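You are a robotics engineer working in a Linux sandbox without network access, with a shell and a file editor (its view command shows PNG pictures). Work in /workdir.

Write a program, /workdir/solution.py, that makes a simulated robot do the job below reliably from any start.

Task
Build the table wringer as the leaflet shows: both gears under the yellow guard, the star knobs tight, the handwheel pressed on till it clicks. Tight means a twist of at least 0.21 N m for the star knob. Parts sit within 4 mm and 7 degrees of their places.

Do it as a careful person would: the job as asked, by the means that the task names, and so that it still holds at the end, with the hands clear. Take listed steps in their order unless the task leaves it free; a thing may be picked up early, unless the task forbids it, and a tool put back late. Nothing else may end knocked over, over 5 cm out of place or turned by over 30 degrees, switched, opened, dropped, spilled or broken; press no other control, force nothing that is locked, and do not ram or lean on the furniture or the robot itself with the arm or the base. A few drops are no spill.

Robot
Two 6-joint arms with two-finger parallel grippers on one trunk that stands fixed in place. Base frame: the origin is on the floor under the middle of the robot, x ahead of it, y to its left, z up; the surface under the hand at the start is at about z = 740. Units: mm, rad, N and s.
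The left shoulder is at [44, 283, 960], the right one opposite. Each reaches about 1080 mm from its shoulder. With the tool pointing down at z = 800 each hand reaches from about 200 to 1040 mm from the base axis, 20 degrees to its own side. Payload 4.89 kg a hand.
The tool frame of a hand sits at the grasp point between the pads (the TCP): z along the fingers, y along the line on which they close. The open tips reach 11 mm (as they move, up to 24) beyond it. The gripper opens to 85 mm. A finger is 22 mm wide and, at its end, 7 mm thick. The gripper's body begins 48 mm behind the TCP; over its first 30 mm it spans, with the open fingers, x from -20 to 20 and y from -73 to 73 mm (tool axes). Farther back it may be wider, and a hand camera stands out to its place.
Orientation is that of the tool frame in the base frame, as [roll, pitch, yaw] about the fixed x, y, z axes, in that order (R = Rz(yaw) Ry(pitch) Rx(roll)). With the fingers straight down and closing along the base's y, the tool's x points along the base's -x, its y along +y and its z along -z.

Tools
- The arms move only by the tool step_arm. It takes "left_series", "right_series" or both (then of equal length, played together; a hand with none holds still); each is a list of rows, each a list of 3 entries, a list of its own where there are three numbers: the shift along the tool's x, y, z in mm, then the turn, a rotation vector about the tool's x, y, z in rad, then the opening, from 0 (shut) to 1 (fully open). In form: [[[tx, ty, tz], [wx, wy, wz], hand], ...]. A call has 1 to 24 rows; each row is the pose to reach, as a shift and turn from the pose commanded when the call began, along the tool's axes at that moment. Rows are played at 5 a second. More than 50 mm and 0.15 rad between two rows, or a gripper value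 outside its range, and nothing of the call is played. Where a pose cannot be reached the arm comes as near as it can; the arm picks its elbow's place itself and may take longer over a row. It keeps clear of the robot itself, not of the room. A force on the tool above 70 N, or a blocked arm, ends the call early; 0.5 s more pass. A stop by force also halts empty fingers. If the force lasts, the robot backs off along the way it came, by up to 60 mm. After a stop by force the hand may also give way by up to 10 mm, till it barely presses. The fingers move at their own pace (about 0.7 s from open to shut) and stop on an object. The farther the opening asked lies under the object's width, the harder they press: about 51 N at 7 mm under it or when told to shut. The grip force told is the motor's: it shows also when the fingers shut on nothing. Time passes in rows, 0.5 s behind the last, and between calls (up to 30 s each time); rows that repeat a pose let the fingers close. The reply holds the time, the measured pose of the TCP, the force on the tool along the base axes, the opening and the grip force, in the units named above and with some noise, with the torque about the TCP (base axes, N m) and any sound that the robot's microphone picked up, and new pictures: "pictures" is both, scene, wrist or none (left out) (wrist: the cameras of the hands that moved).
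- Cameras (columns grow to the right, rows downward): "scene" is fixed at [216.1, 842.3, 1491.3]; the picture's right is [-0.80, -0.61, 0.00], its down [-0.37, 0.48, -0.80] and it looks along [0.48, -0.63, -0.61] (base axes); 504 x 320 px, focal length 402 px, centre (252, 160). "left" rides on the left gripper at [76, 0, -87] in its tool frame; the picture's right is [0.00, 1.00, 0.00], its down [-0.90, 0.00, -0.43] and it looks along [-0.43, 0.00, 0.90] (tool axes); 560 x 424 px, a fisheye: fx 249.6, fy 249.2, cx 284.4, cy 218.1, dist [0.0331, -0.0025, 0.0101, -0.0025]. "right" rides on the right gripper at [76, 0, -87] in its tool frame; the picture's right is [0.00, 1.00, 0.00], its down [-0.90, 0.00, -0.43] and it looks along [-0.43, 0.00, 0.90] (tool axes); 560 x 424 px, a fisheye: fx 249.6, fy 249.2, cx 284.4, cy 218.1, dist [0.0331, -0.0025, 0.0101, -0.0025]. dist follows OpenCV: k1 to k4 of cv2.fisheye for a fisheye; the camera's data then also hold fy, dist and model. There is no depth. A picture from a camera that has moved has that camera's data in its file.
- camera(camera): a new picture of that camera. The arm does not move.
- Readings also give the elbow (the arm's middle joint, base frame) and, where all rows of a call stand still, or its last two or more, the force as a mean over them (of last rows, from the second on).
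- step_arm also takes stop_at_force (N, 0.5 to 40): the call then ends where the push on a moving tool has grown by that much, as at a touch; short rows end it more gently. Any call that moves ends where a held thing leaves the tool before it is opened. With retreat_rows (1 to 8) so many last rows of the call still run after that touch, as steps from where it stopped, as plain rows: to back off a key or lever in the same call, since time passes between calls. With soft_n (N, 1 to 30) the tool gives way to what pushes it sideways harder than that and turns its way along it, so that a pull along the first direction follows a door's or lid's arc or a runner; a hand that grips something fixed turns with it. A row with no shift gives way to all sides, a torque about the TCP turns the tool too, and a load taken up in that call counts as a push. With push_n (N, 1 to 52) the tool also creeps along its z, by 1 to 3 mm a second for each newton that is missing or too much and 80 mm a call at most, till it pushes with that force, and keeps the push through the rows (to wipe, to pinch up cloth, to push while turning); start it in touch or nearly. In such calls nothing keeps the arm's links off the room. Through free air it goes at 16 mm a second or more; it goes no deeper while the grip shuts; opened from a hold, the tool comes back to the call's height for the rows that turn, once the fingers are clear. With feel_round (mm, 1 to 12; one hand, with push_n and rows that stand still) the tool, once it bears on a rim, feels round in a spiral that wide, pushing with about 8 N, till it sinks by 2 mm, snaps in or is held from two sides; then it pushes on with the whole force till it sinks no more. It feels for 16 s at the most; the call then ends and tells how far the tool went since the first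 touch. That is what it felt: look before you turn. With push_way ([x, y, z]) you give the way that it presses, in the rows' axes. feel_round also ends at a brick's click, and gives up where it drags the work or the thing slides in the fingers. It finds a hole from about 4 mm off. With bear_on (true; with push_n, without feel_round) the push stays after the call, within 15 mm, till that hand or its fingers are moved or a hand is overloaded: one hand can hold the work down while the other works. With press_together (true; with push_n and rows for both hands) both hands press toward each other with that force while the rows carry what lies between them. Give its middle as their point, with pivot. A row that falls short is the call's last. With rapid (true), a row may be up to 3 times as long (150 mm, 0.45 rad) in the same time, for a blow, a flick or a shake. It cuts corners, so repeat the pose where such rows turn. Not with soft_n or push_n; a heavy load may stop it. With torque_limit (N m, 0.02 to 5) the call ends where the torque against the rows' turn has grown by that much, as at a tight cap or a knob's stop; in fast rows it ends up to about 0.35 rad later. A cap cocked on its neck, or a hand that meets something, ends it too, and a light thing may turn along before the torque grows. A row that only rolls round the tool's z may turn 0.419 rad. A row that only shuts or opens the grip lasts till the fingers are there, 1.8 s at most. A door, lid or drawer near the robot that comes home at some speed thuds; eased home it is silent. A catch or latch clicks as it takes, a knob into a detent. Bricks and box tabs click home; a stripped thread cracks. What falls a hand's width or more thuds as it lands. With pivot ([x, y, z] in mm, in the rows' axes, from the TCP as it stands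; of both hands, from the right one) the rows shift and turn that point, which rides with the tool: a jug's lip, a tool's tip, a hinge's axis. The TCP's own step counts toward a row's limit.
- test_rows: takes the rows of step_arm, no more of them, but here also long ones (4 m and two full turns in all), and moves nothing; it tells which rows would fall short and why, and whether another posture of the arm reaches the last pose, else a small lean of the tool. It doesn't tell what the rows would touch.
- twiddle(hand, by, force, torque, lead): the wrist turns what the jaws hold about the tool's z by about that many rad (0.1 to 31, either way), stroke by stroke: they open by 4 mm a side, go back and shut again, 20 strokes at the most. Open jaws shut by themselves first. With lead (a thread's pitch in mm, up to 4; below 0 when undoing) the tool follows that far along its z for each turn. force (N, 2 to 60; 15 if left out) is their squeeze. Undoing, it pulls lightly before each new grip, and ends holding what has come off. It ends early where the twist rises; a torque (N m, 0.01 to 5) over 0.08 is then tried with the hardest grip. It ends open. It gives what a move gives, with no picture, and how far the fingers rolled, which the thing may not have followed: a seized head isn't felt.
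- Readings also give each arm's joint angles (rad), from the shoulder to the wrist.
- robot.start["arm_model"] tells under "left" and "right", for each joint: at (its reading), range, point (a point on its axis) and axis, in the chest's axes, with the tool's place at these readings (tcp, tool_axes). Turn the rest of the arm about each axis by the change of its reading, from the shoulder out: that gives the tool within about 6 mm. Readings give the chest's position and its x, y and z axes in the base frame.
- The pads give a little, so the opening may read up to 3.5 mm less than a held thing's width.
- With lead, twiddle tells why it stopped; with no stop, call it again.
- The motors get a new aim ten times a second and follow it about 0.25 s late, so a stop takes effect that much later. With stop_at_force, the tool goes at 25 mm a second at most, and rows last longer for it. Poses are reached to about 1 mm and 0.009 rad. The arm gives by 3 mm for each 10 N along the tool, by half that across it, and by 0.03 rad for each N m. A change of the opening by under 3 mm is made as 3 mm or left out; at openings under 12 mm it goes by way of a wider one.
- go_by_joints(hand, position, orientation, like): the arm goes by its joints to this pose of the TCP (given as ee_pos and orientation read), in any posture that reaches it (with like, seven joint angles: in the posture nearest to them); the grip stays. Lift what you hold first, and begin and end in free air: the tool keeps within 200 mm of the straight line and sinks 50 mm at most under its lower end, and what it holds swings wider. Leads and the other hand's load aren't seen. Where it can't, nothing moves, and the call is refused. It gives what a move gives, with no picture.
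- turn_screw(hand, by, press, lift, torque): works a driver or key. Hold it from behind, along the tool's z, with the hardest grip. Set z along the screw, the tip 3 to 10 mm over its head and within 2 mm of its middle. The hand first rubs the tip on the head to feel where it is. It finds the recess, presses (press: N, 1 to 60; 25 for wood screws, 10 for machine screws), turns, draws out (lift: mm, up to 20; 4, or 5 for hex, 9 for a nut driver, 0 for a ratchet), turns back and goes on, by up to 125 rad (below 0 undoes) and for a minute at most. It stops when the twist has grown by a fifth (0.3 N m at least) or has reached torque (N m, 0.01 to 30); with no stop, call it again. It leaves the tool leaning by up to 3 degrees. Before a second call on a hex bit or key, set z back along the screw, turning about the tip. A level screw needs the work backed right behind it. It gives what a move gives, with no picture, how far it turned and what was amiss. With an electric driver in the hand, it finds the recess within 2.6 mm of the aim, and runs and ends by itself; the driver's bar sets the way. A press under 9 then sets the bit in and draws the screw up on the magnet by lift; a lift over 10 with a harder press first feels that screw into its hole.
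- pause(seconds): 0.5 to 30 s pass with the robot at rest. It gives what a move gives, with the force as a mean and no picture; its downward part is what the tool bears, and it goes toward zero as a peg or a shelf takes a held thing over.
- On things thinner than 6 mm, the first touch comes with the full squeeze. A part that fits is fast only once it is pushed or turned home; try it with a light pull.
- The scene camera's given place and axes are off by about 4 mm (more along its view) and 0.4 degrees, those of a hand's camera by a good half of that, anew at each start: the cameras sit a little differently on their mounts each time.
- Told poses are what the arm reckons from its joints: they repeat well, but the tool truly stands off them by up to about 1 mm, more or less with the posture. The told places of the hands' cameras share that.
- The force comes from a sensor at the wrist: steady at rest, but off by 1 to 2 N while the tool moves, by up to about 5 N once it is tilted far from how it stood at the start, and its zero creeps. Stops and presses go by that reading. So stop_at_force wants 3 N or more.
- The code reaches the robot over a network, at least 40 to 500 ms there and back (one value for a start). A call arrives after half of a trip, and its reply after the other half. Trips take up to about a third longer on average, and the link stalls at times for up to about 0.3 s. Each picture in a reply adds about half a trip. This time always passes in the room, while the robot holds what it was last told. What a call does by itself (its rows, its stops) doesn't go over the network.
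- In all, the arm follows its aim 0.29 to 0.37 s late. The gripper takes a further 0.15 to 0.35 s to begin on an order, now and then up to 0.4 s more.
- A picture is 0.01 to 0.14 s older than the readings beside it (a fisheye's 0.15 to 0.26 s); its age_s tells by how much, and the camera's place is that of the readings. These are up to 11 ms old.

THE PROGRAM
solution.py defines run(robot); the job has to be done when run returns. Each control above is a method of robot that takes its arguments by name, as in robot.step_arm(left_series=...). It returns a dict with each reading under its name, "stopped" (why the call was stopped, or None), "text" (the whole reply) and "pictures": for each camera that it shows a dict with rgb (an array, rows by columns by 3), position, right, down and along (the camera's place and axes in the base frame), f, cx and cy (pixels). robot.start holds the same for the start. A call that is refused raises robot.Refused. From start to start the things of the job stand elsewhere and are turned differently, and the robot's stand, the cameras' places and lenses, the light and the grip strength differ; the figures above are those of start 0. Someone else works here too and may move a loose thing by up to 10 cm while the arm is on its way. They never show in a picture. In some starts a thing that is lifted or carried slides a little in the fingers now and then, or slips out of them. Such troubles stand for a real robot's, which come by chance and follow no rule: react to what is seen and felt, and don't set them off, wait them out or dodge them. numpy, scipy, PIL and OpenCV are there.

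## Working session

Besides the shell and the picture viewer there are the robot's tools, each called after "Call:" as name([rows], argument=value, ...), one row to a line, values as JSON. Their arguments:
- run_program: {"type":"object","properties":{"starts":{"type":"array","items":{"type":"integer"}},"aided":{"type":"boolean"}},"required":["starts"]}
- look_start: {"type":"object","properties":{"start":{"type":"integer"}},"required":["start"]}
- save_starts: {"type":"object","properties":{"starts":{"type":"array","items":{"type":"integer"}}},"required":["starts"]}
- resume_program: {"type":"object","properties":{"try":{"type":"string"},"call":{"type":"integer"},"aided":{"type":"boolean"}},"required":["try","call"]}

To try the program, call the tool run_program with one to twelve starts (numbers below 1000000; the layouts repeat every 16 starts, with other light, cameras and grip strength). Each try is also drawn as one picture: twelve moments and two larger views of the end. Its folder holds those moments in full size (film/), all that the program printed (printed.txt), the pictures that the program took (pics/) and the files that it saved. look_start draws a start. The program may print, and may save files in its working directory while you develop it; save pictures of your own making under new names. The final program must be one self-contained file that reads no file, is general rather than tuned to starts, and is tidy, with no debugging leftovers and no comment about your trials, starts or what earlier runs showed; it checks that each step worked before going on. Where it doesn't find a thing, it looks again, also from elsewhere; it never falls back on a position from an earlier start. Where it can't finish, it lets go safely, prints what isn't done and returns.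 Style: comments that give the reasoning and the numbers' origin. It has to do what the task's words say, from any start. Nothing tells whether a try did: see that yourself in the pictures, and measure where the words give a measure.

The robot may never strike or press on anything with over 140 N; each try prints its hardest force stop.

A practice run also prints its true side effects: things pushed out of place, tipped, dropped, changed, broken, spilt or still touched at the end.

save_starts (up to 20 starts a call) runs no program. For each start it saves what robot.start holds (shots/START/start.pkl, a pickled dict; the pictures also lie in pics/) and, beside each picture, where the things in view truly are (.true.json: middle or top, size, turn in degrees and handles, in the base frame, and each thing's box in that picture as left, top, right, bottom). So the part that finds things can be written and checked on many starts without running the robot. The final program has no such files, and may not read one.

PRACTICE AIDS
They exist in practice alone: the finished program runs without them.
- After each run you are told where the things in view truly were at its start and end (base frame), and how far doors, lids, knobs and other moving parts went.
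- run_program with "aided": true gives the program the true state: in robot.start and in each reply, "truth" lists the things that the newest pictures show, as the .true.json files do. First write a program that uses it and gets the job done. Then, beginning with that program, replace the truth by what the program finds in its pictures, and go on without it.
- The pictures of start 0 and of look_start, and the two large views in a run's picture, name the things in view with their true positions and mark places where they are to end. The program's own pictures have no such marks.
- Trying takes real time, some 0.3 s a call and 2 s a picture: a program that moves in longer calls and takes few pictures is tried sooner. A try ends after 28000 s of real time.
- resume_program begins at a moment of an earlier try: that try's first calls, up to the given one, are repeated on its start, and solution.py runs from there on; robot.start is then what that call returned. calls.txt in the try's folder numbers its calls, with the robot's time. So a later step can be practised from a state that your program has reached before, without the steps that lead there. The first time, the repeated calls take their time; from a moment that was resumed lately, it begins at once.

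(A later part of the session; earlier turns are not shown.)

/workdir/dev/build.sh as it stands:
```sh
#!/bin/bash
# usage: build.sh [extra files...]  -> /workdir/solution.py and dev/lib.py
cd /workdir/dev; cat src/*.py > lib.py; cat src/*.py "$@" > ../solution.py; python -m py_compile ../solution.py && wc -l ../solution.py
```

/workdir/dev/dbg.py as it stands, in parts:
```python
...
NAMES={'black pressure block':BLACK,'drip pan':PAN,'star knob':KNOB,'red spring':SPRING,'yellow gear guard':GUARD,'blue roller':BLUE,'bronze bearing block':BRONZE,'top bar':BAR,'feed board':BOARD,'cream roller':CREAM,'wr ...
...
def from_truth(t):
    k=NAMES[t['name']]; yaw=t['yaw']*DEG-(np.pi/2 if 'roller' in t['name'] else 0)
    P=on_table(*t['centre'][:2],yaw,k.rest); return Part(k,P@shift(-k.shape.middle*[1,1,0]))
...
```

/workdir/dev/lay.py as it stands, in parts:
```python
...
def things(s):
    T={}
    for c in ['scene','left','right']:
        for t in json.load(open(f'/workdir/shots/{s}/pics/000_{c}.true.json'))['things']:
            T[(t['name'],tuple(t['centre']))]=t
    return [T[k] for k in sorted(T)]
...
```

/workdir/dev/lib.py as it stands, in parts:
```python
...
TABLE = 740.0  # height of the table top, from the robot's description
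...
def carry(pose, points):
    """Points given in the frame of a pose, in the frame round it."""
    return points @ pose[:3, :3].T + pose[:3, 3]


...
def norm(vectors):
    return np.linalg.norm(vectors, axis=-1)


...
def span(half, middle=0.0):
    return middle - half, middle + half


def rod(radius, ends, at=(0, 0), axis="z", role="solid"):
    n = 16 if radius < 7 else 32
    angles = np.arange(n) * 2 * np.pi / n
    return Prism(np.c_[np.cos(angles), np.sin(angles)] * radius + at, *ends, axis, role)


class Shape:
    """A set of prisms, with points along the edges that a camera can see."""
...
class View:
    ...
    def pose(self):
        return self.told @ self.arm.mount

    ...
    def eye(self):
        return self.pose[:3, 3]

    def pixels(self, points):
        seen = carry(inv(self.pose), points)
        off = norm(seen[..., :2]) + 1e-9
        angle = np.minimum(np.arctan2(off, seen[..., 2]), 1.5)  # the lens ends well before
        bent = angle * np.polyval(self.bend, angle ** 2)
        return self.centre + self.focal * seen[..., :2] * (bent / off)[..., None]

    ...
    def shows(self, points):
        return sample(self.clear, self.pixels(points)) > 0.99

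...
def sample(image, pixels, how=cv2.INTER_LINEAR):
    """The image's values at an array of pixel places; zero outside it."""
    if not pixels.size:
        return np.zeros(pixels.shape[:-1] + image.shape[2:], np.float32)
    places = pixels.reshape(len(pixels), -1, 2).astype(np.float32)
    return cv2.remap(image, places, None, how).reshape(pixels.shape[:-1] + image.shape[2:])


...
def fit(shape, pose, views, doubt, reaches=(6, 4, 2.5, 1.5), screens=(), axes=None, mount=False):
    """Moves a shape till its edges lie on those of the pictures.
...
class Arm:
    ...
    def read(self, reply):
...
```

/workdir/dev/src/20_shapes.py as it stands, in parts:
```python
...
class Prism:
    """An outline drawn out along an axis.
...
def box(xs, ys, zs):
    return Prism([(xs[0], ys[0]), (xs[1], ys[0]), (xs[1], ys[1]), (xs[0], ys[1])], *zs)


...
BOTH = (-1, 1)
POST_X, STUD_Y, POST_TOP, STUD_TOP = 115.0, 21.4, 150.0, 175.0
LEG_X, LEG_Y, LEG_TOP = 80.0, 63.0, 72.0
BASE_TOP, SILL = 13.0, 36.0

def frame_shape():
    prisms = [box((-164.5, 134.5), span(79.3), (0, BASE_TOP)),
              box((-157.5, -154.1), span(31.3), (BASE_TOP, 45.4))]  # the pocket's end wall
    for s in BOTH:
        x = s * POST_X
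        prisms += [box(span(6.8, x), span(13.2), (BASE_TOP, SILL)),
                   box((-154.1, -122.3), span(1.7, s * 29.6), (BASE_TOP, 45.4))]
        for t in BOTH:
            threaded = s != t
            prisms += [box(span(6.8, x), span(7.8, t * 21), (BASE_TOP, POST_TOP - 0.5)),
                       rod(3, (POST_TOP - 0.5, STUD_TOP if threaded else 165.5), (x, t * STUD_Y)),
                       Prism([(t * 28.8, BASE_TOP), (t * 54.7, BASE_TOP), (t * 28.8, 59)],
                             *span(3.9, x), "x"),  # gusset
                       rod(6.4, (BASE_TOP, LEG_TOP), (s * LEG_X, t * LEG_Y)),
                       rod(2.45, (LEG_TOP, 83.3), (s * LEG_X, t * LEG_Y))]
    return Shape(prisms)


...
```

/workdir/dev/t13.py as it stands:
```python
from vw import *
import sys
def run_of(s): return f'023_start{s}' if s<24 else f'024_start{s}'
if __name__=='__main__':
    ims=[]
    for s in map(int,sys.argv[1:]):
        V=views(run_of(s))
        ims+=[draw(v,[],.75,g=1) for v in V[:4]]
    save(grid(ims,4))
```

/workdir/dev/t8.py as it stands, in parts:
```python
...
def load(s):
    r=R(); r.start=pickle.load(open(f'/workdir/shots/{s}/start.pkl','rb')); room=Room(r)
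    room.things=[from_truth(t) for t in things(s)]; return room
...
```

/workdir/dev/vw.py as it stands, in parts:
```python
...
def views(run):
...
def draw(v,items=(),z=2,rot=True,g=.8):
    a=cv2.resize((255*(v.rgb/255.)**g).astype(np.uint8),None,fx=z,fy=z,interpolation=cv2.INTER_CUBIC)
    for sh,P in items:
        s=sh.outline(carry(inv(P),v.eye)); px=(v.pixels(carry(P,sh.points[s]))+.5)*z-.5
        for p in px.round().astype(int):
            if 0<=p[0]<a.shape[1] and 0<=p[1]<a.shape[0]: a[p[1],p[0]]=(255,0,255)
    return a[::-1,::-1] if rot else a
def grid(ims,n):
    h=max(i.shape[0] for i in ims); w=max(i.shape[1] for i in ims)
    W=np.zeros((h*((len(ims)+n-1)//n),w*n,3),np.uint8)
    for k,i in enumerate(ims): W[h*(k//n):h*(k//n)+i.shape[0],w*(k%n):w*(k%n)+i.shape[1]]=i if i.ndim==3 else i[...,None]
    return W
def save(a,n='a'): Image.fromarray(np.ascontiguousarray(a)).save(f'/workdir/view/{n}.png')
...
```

View /workdir/view/a.png

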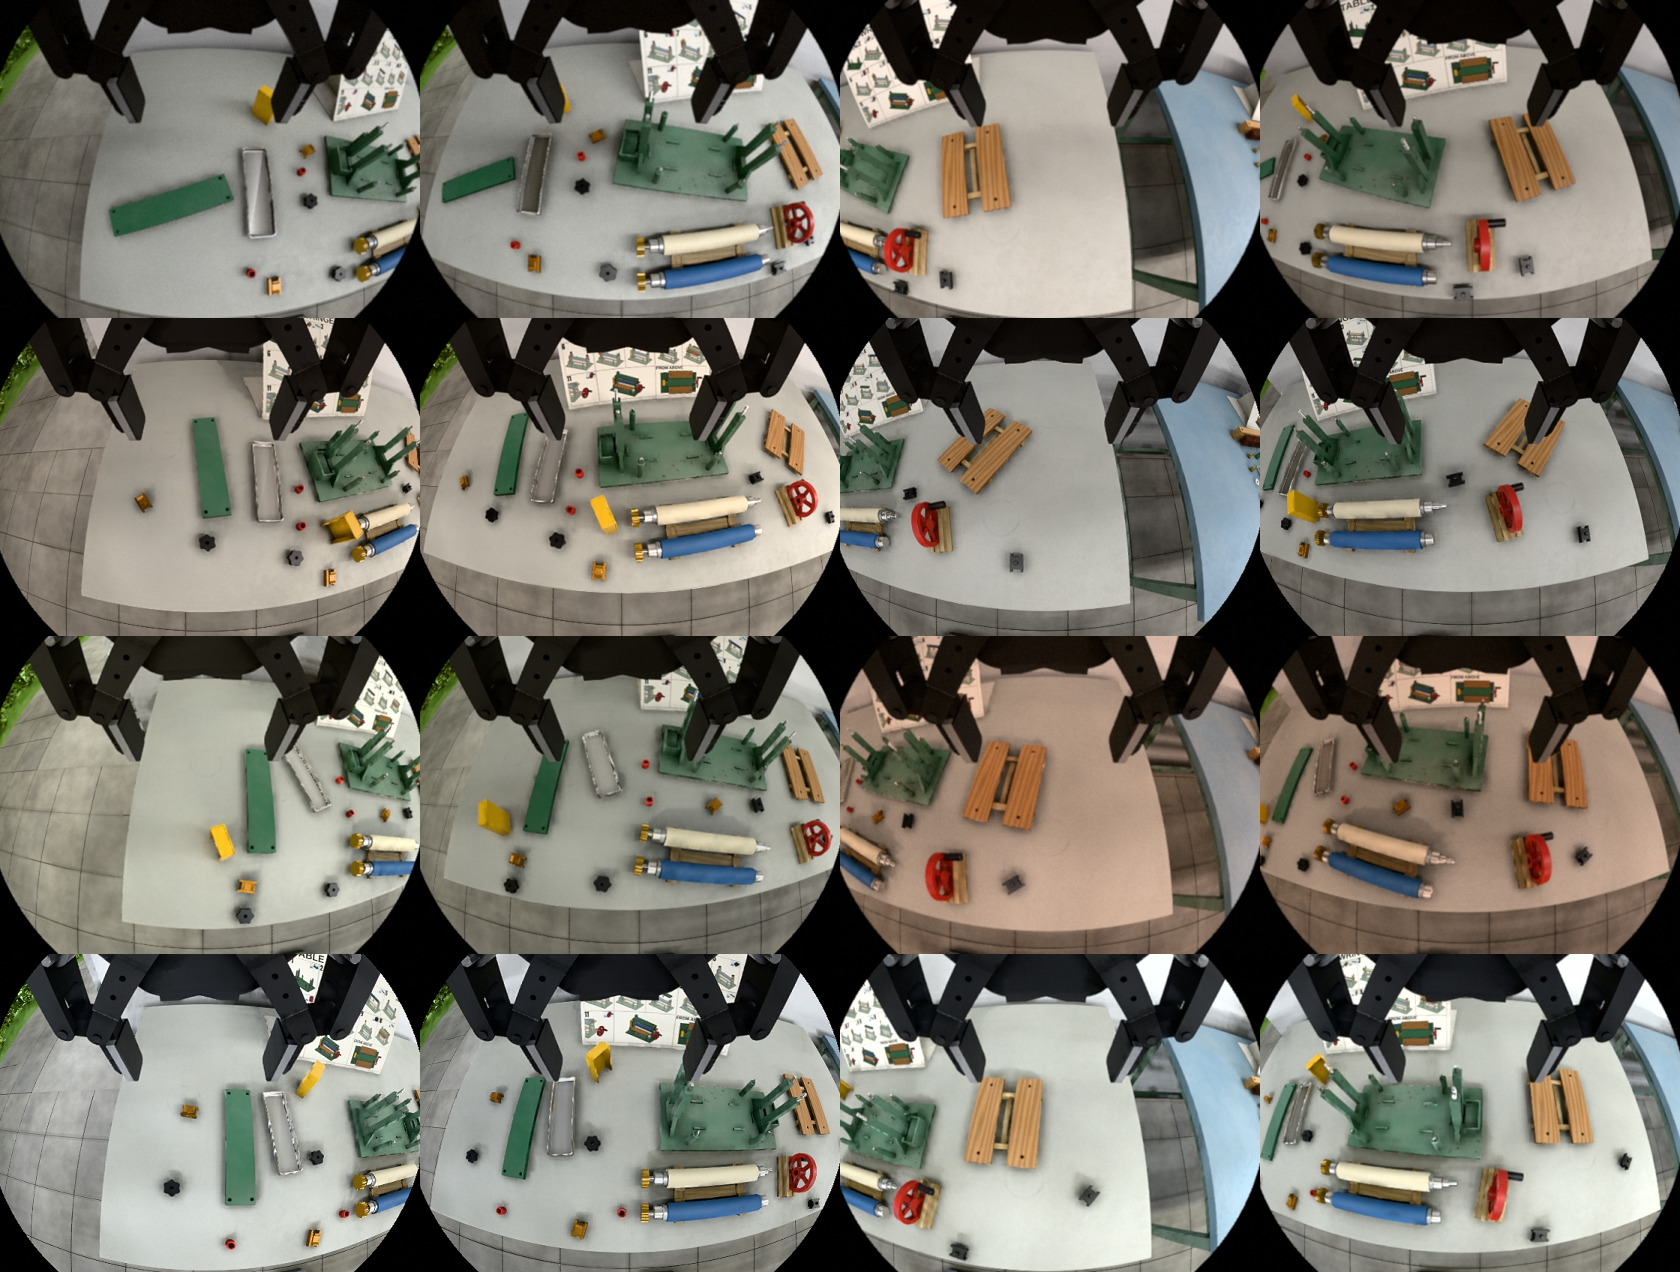

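```bash
cd /workdir/dev; cat > t14.py <<'E'
from t13 import *
import collections
def truth(s):
    T=pickle.load(open(f'/workdir/runs/{run_of(s)}/truth.pkl','rb'))
    from lay import things
    return T,things(s-16)
def sil(v,sh,P):
    m=np.zeros(v.rgb.shape[:2],np.uint8)
    for p in sh.solids: cv2.fillConvexPoly(m,cv2.convexHull(v.pixels(carry(P,p.corners)).round().astype(np.int32)),1)
    return m
if __name__=='__main__':
    S=collections.defaultdict(list)
    for s in range(16,32):
        V=views(run_of(s)); T,T0=truth(s); parts=[from_truth(t) for t in T0 if t['name'] in NAMES]
        if s==29: print([t for t in T if t['name'] not in NAMES])
        for v in V[:4]:
            g=np.array([(x,y,TABLE) for x in range(650,1050,10) for y in range(-600,600,10)],float); g=g[v.shows(g)]
            white=np.median(sample(v.smooth,v.pixels(g)),0)
            if v is V[0] or v is V[2]: print(s,white.round(),end=' ')
            bal=v.smooth/white.astype(np.float32); hsv=cv2.cvtColor(bal,cv2.COLOR_RGB2HSV)
            al=np.zeros(v.rgb.shape[:2],np.uint8)
            for p in parts:
                m=sil(v,p.shape,p.pose); al|=m
                sh=p.shape
                if 'roller' in p.kind.name: m=sil(v,Shape([rod(18,span(98),axis='x')]),p.pose)
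                m=cv2.erode(m,np.ones((5,5),np.uint8))*(v.clear>0)
                if norm(p.middle-v.eye)<480 and m.sum()>10: x=hsv[m>0]; S[p.kind.name].append(x[np.random.randint(len(x),size=100)])
            px=v.pixels(g); k=(sample(cv2.dilate(al,np.ones((9,9),np.uint8)).astype(np.float32),px)==0)&(g[:,1]>0); S['table'].append(sample(hsv,px[k])[::5])
    print()
    for k,x in S.items():
        x=np.vstack(x); x[:,0]=(x[:,0]+60)%360-60
        print(f'{k:14}',*[np.percentile(x[:,i],[2,10,50,90,98]).round(2) for i in range(3)])
E
python t14.py
```

```text
16 [149. 150. 143.] 16 [174. 163. 152.] 17 [152. 145. 133.] 17 [156. 153. 145.] 18 [197. 190. 170.] 18 [197. 183. 163.] 19 [159. 156. 146.] 19 [132. 115. 105.] 20 [150. 147. 132.] 20 [156. 149. 135.] 21 [177. 178. 163.] 21 [155. 120. 102.] 22 [146. 141. 129.] 22 [152. 138. 125.] 23 [186. 188. 179.] 23 [181. 165. 153.] 24 [133. 138. 131.] 24 [162. 136. 125.] 25 [133. 129. 123.] 25 [124. 120. 115.] 26 [180. 168. 152.] 26 [167. 149. 137.] 27 [167. 155. 139.] 27 [182. 176. 163.] 28 [195. 191. 174.] 28 [165. 139. 124.] []
29 [172. 175. 164.] 29 [196. 188. 179.] 30 [144. 130. 113.] 30 [146. 130. 121.] 31 [151. 153. 141.] 31 [159. 151. 136.] 
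bronze block   [31.04 33.66 37.13 39.5  40.78] [0.41 0.59 0.85 0.96 0.98] [0.47 0.58 0.81 1.25 1.55]
drip pan       [-49.34 -12.99 158.37 259.7  289.14] [0.01 0.01 0.03 0.1  0.19] [0.4  0.56 0.92 1.17 1.67]
spring         [-1.39  1.13  4.4   7.02 10.63] [0.24 0.47 0.79 0.96 1.  ] [0.22 0.4  0.76 1.04 1.18]
star knob      [-46.56 -12.35 203.84 262.55 288.89] [0.02 0.03 0.09 0.24 0.46] [0.06 0.1  0.22 0.68 0.78]
top bar        [142.19 145.37 148.99 154.17 156.16] [0.22 0.35 0.43 0.56 0.61] [0.38 0.56 0.65 0.71 0.83]
guard          [37.88 42.33 45.14 47.83 48.93] [0.33 0.64 0.86 0.97 0.99] [0.56 0.76 1.23 1.5  1.59]
table          [ 36.44 147.98 194.43 225.67 246.85] [0.   0.01 0.04 0.08 0.12] [0.72 0.94 1.1  1.24 1.32]
blue roller    [209.58 210.9  213.23 215.26 217.15] [0.38 0.59 0.67 0.78 0.83] [0.34 0.62 0.99 1.15 1.23]
cream roller   [36.19 45.23 56.84 77.99 89.54] [0.05 0.07 0.1  0.12 0.15] [0.83 1.15 1.41 1.56 1.65]
frame          [114.65 129.09 144.57 154.64 160.6 ] [0.15 0.21 0.29 0.46 0.66] [0.24 0.37 0.64 0.85 0.93]
black block    [ 17.8   49.35 200.23 219.77 235.26] [0.01 0.04 0.11 0.27 0.41] [0.09 0.17 0.4  0.64 0.79]
feed board     [29.21 30.19 32.77 36.35 38.78] [0.39 0.43 0.51 0.58 0.63] [0.64 0.94 1.05 1.14 1.19]
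```

```bash
cd /workdir/dev; python - <<'E'
import pickle,json
T=pickle.load(open('/workdir/runs/024_start29/truth.pkl','rb'))
seen=set()
for t in T:
    if t['name'] not in seen: seen.add(t['name']); print(t)
E
cat pf.py | head -60; grep -h "truth red handwheel\|truth.*wheel" /workdir/runs/01[89]*/printed.txt | head -5
```

```text
{'name': 'wringer frame', 'centre': [851.0, -24.0, 827.0], 'size': [300.0, 160.0, 175.0], 'yaw': -87.0, 'tilt': 0, 'foot_top_z': [740.0, 915.0]}
{'name': 'drip pan', 'centre': [938.0, 333.0, 748.0], 'size': [190.0, 56.0, 16.0], 'yaw': -14.0, 'tilt': 0, 'foot_top_z': [740.0, 756.0]}
{'name': 'bronze bearing block', 'centre': [829.0, 245.0, 750.0], 'size': [24.0, 36.0, 20.0], 'yaw': 141.0, 'tilt': 0, 'foot_top_z': [740.0, 760.0]}
{'name': 'black pressure block', 'centre': [784.0, -543.0, 754.0], 'size': [24.0, 36.0, 29.0], 'yaw': -157.0, 'tilt': 0, 'foot_top_z': [740.0, 769.0]}
{'name': 'red spring', 'centre': [687.0, 231.0, 750.0], 'size': [18.0, 17.0, 20.0], 'yaw': -79.0, 'tilt': 0, 'foot_top_z': [740.0, 760.0]}
{'name': 'cream roller', 'centre': [695.0, -7.0, 766.0], 'size': [36.0, 36.0, 295.0], 'yaw': -1.0, 'tilt': 90, 'foot_top_z': [747.0, 785.0]}
{'name': 'blue roller', 'centre': [632.0, 7.0, 766.0], 'size': [36.0, 36.0, 267.0], 'yaw': -1.0, 'tilt': 90, 'foot_top_z': [747.0, 785.0]}
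{'name': 'feed board', 'centre': [937.0, -295.0, 756.0], 'size': [200.0, 58.0, 8.0], 'yaw': 3.0, 'tilt': 0, 'foot_top_z': [752.0, 760.0]}
{'name': 'yellow gear guard', 'centre': [972.0, 160.0, 784.0], 'size': [24.0, 52.0, 89.0], 'yaw': -6.0, 'tilt': 0, 'foot_top_z': [740.0, 829.0]}
{'name': 'top bar', 'centre': [828.0, 489.0, 746.0], 'size': [252.0, 58.0, 12.0], 'yaw': -161.0, 'tilt': 0, 'foot_top_z': [740.0, 752.0]}
{'name': 'star knob', 'centre': [769.0, 209.0, 749.0], 'size': [32.0, 32.0, 19.0], 'yaw': 135.0, 'tilt': 0, 'foot_top_z': [740.0, 759.0]}
from vw import *
from scipy.optimize import minimize
def score(shape,pose,V,reach=3):
    s=n=0
    for v in V:
        seen=visible_edges(shape,pose,v,[])
        if len(seen)<5: continue
        _,o,sh,w,_=edge_offsets(shape,pose,v,seen,reach); s+=np.sum(sh*np.sqrt(w)*np.exp(-(o/(reach/3))**2)); n+=sh.sum()
    return s/max(n,1)
def tune(make,p,pose,V,doubt,steps=(1,.5,.25)):
    p=np.array(p,float)
    for st in steps:
        for rep in range(2):
            pose,f=fit(make(p),pose,V,doubt,(6,4,3,2)); r=3+2*st; best=score(make(p),pose,V,r)
            for i in range(len(p)):
                for d in (st,-st):
                    q=p.copy(); q[i]+=d; s=score(make(q),pose,V,r)
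                    if s>best: best,p=s,q; break
        print(st,p,six(pose),round(f,2),flush=True)
    return p,pose
if __name__=='__main__':
    V=[v for v in views('018_start13') if v.call in(399,405,407,411,414,417,420)]+[v for v in views('017_start13') if v.call in(399,401,403)]
    def make(p):
        rx,w,h,H,a,b,t,cw,ch=p
        return Shape([box(span(w,s*rx),span(b+t),(0,h)) for s in BOTH]+[box(span(w,s*rx),span(t,u*y),(h,H)) for s in BOTH for u in BOTH for y in(a,b)]+[box(span(rx-w),span(cw),(0,ch))],1.5)
    p,P=tune(make,[65,8,8,14,13,51,4,12,4],on_table(663.5,-3,-90.5*DEG),V,[5,5,.01,.0001,.0001,.03])
    ims=[]
    for v in V:
        if v.shows(P[None,:3,3])[0]:
            a=draw(v,[(make(p),P)],3,False); c=(v.pixels(P[:3,3])*3).astype(int); ims.append(a[max(0,c[1]-200):c[1]+200,max(0,c[0]-220):c[0]+220])
    save(grid(ims,4))
   truth red handwheel [861.0, -214.0, 806.0] [174.76  -1.04  66.41] 90 2.0 [742.0, 870.0]
   truth wheel stand [697.0, -267.0, 752.0] [ 218.07 -167.8    12.22] 0 -91.0 [740.0, 764.0]
   truth red handwheel [860.0, -202.0, 805.0] [162.72  -1.34  65.42] 90 2.0 [741.0, 869.0]
   truth red handwheel [861.0, -203.0, 803.0] [163.77  -0.39  63.42] 94 7.0 [737.0, 868.0]
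   truth red handwheel [861.0, -203.0, 803.0] [163.77  -0.39  63.42] 94 7.0 [737.0, 868.0]
```

```bash
cd /workdir/dev; cat > t15.py <<'E'
from t14 import *
ims=[]
for s in (16,19,25,29):
    V=views(run_of(s)); v=V[3]; a=draw(v,[],2.5); ims.append(a[300:1060,500:1300])
save(grid(ims,2))
E
python t15.py
```

```text
(no output)
```

View /workdir/view/a.png

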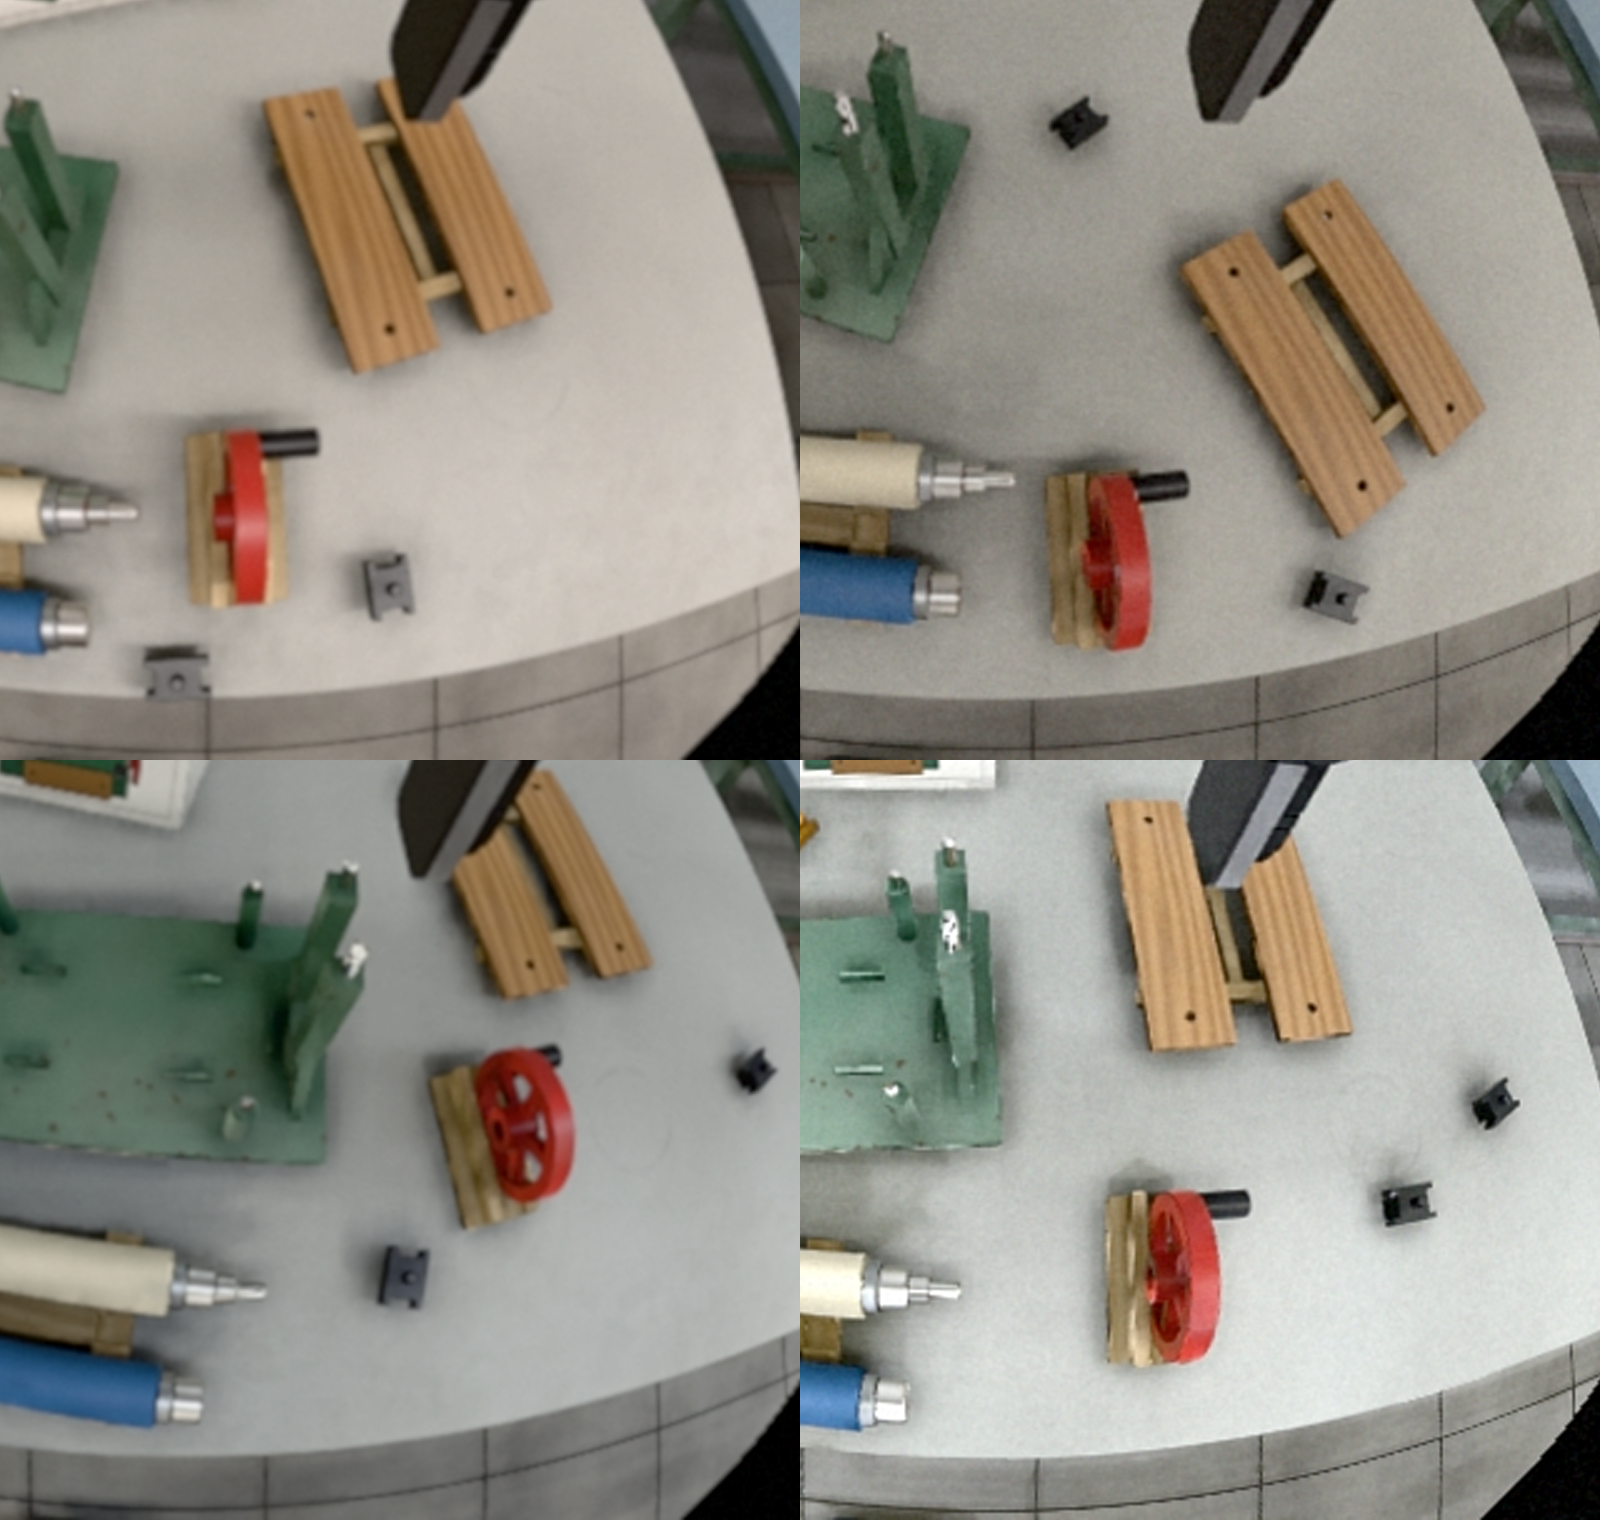

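```bash
cd /workdir/dev; cp -r src src_old; python - <<'E'
import re
p='src/20_shapes.py'; s=open(p).read()
s=s.replace("LEG_X, LEG_Y, LEG_TOP = 80.0, 63.0, 72.0\nBASE_TOP, SILL = 13.0, 36.0","LEG_X, LEG_Y, LEG_TOP = 80.0, 63.0, 74.0\nBASE_TOP, SILL = 14.0, 36.0")
s=s.replace("rod(2.45, (LEG_TOP, 83.3)","rod(2.45, (LEG_TOP, 85)")
open(p,'w').write(s)
E
./build.sh dbg.py; cat > t16.py <<'E'
from t14 import *
from pf import score
# global tuning of the frame model on calibration views
def make(p):
    bx0,bx1,by,bt,pt,px,pw,py,pd,lt,lr,pin,st,ss,wall,gy,gz=p
    prisms = [box((bx0,bx1), span(by), (0, bt)), box((-157.5, -154.1), span(31.3), (bt, wall))]
    for s in BOTH:
        x = s * px
        prisms += [box(span(pw, x), span(13.2), (bt, SILL)), box((-154.1, -122.3), span(1.7, s * 29.6), (bt, wall))]
        for t in BOTH:
            prisms += [box(span(pw, x), span(pd, t * py), (bt, pt)), rod(3, (pt, st if s!=t else ss), (x, t * STUD_Y)),
                       Prism([(t * 28.8, bt), (t * gy, bt), (t * 28.8, gz)], *span(3.9, x), "x"),
                       rod(lr, (bt, lt), (s * LEG_X, t * LEG_Y)), rod(2.45, (lt, pin), (s * LEG_X, t * LEG_Y))]
    return Shape(prisms)
A=[-164.5,134.5,79.3,13,149.5,115,6.8,21,7.8,72,6.4,83.3,175,165.5,45.4,54.7,59]
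B=[-165,135,80,14,150,115,7,21,8,74,6.5,85,175,166,46,55,60]
C=[-164.5,134.5,79.3,14,149.5,115,6.8,21,7.8,74,6.4,85,175,165.5,45.4,54.7,59]
for name,p in(('A',A),('B',B),('C',C)):
  sh=make(p)
  for zd in (1,.05):
    out=[]
    for s in range(16,32,2):
        V=views(run_of(s)); T,T0=truth(s); F=[from_truth(t) for t in T0 if 'frame' in t['name']][0]; r=[]
        for side in('left','right'):
            W=[v for v in V[4:] if v.arm.side==side]; a=W[0].arm; a.mount=np.eye(4)
            for v in W: v.arm=a
            P,f=fit(sh,F.pose,W,[8,8,zd*.7,.002*zd,.002*zd,.1],(8,6,4,3)); P,f=fit(sh,P,W,[3,3,zd,.002*zd,.002*zd,.02],(4,3,2,2,1.5,1.5),mount=True)
            r.append(np.r_[P[:3,3]-F.pose[:3,3],f,a.mount[:3,3]])
        out.append(r)
    o=np.array(out); print(name,zd,'mean',o.mean((0,1)),'sd',o.std((0,1)),'L-R sd',(o[:,0]-o[:,1]).std(0)[:3],flush=True)
E
time python t16.py
```

```text
928 ../solution.py
A 1 mean [-0.05 -0.25  0.27  0.67 -0.57 -0.42 -0.56] sd [0.76 0.54 0.99 0.05 1.9  1.09 2.66] L-R sd [1.14 0.67 0.93]
A 0.05 mean [ 0.11 -0.16  0.    0.67 -0.65 -0.52 -0.44] sd [0.76 0.53 0.04 0.05 1.91 1.06 2.57] L-R sd [1.1  0.67 0.06]
B 1 mean [-0.14 -0.26 -0.84  0.67 -0.6  -0.61 -0.89] sd [0.78 0.52 0.93 0.06 1.91 1.06 2.57] L-R sd [1.17 0.74 0.89]
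B 0.05 mean [-0.04 -0.21 -0.04  0.67 -0.66 -0.25 -1.24] sd [0.76 0.57 0.04 0.05 1.97 1.03 2.45] L-R sd [1.09 0.79 0.04]
C 1 mean [-0.21 -0.23 -0.21  0.67 -0.57 -0.56 -0.55] sd [0.77 0.58 1.   0.05 1.85 1.07 2.63] L-R sd [1.12 0.72 0.96]
C 0.05 mean [-0.03 -0.19 -0.02  0.67 -0.67 -0.52 -0.65] sd [0.73 0.57 0.04 0.05 1.85 1.01 2.51] L-R sd [1.01 0.74 0.05]
real	1m18.222s
user	1m18.417s
sys	0m0.175s
```

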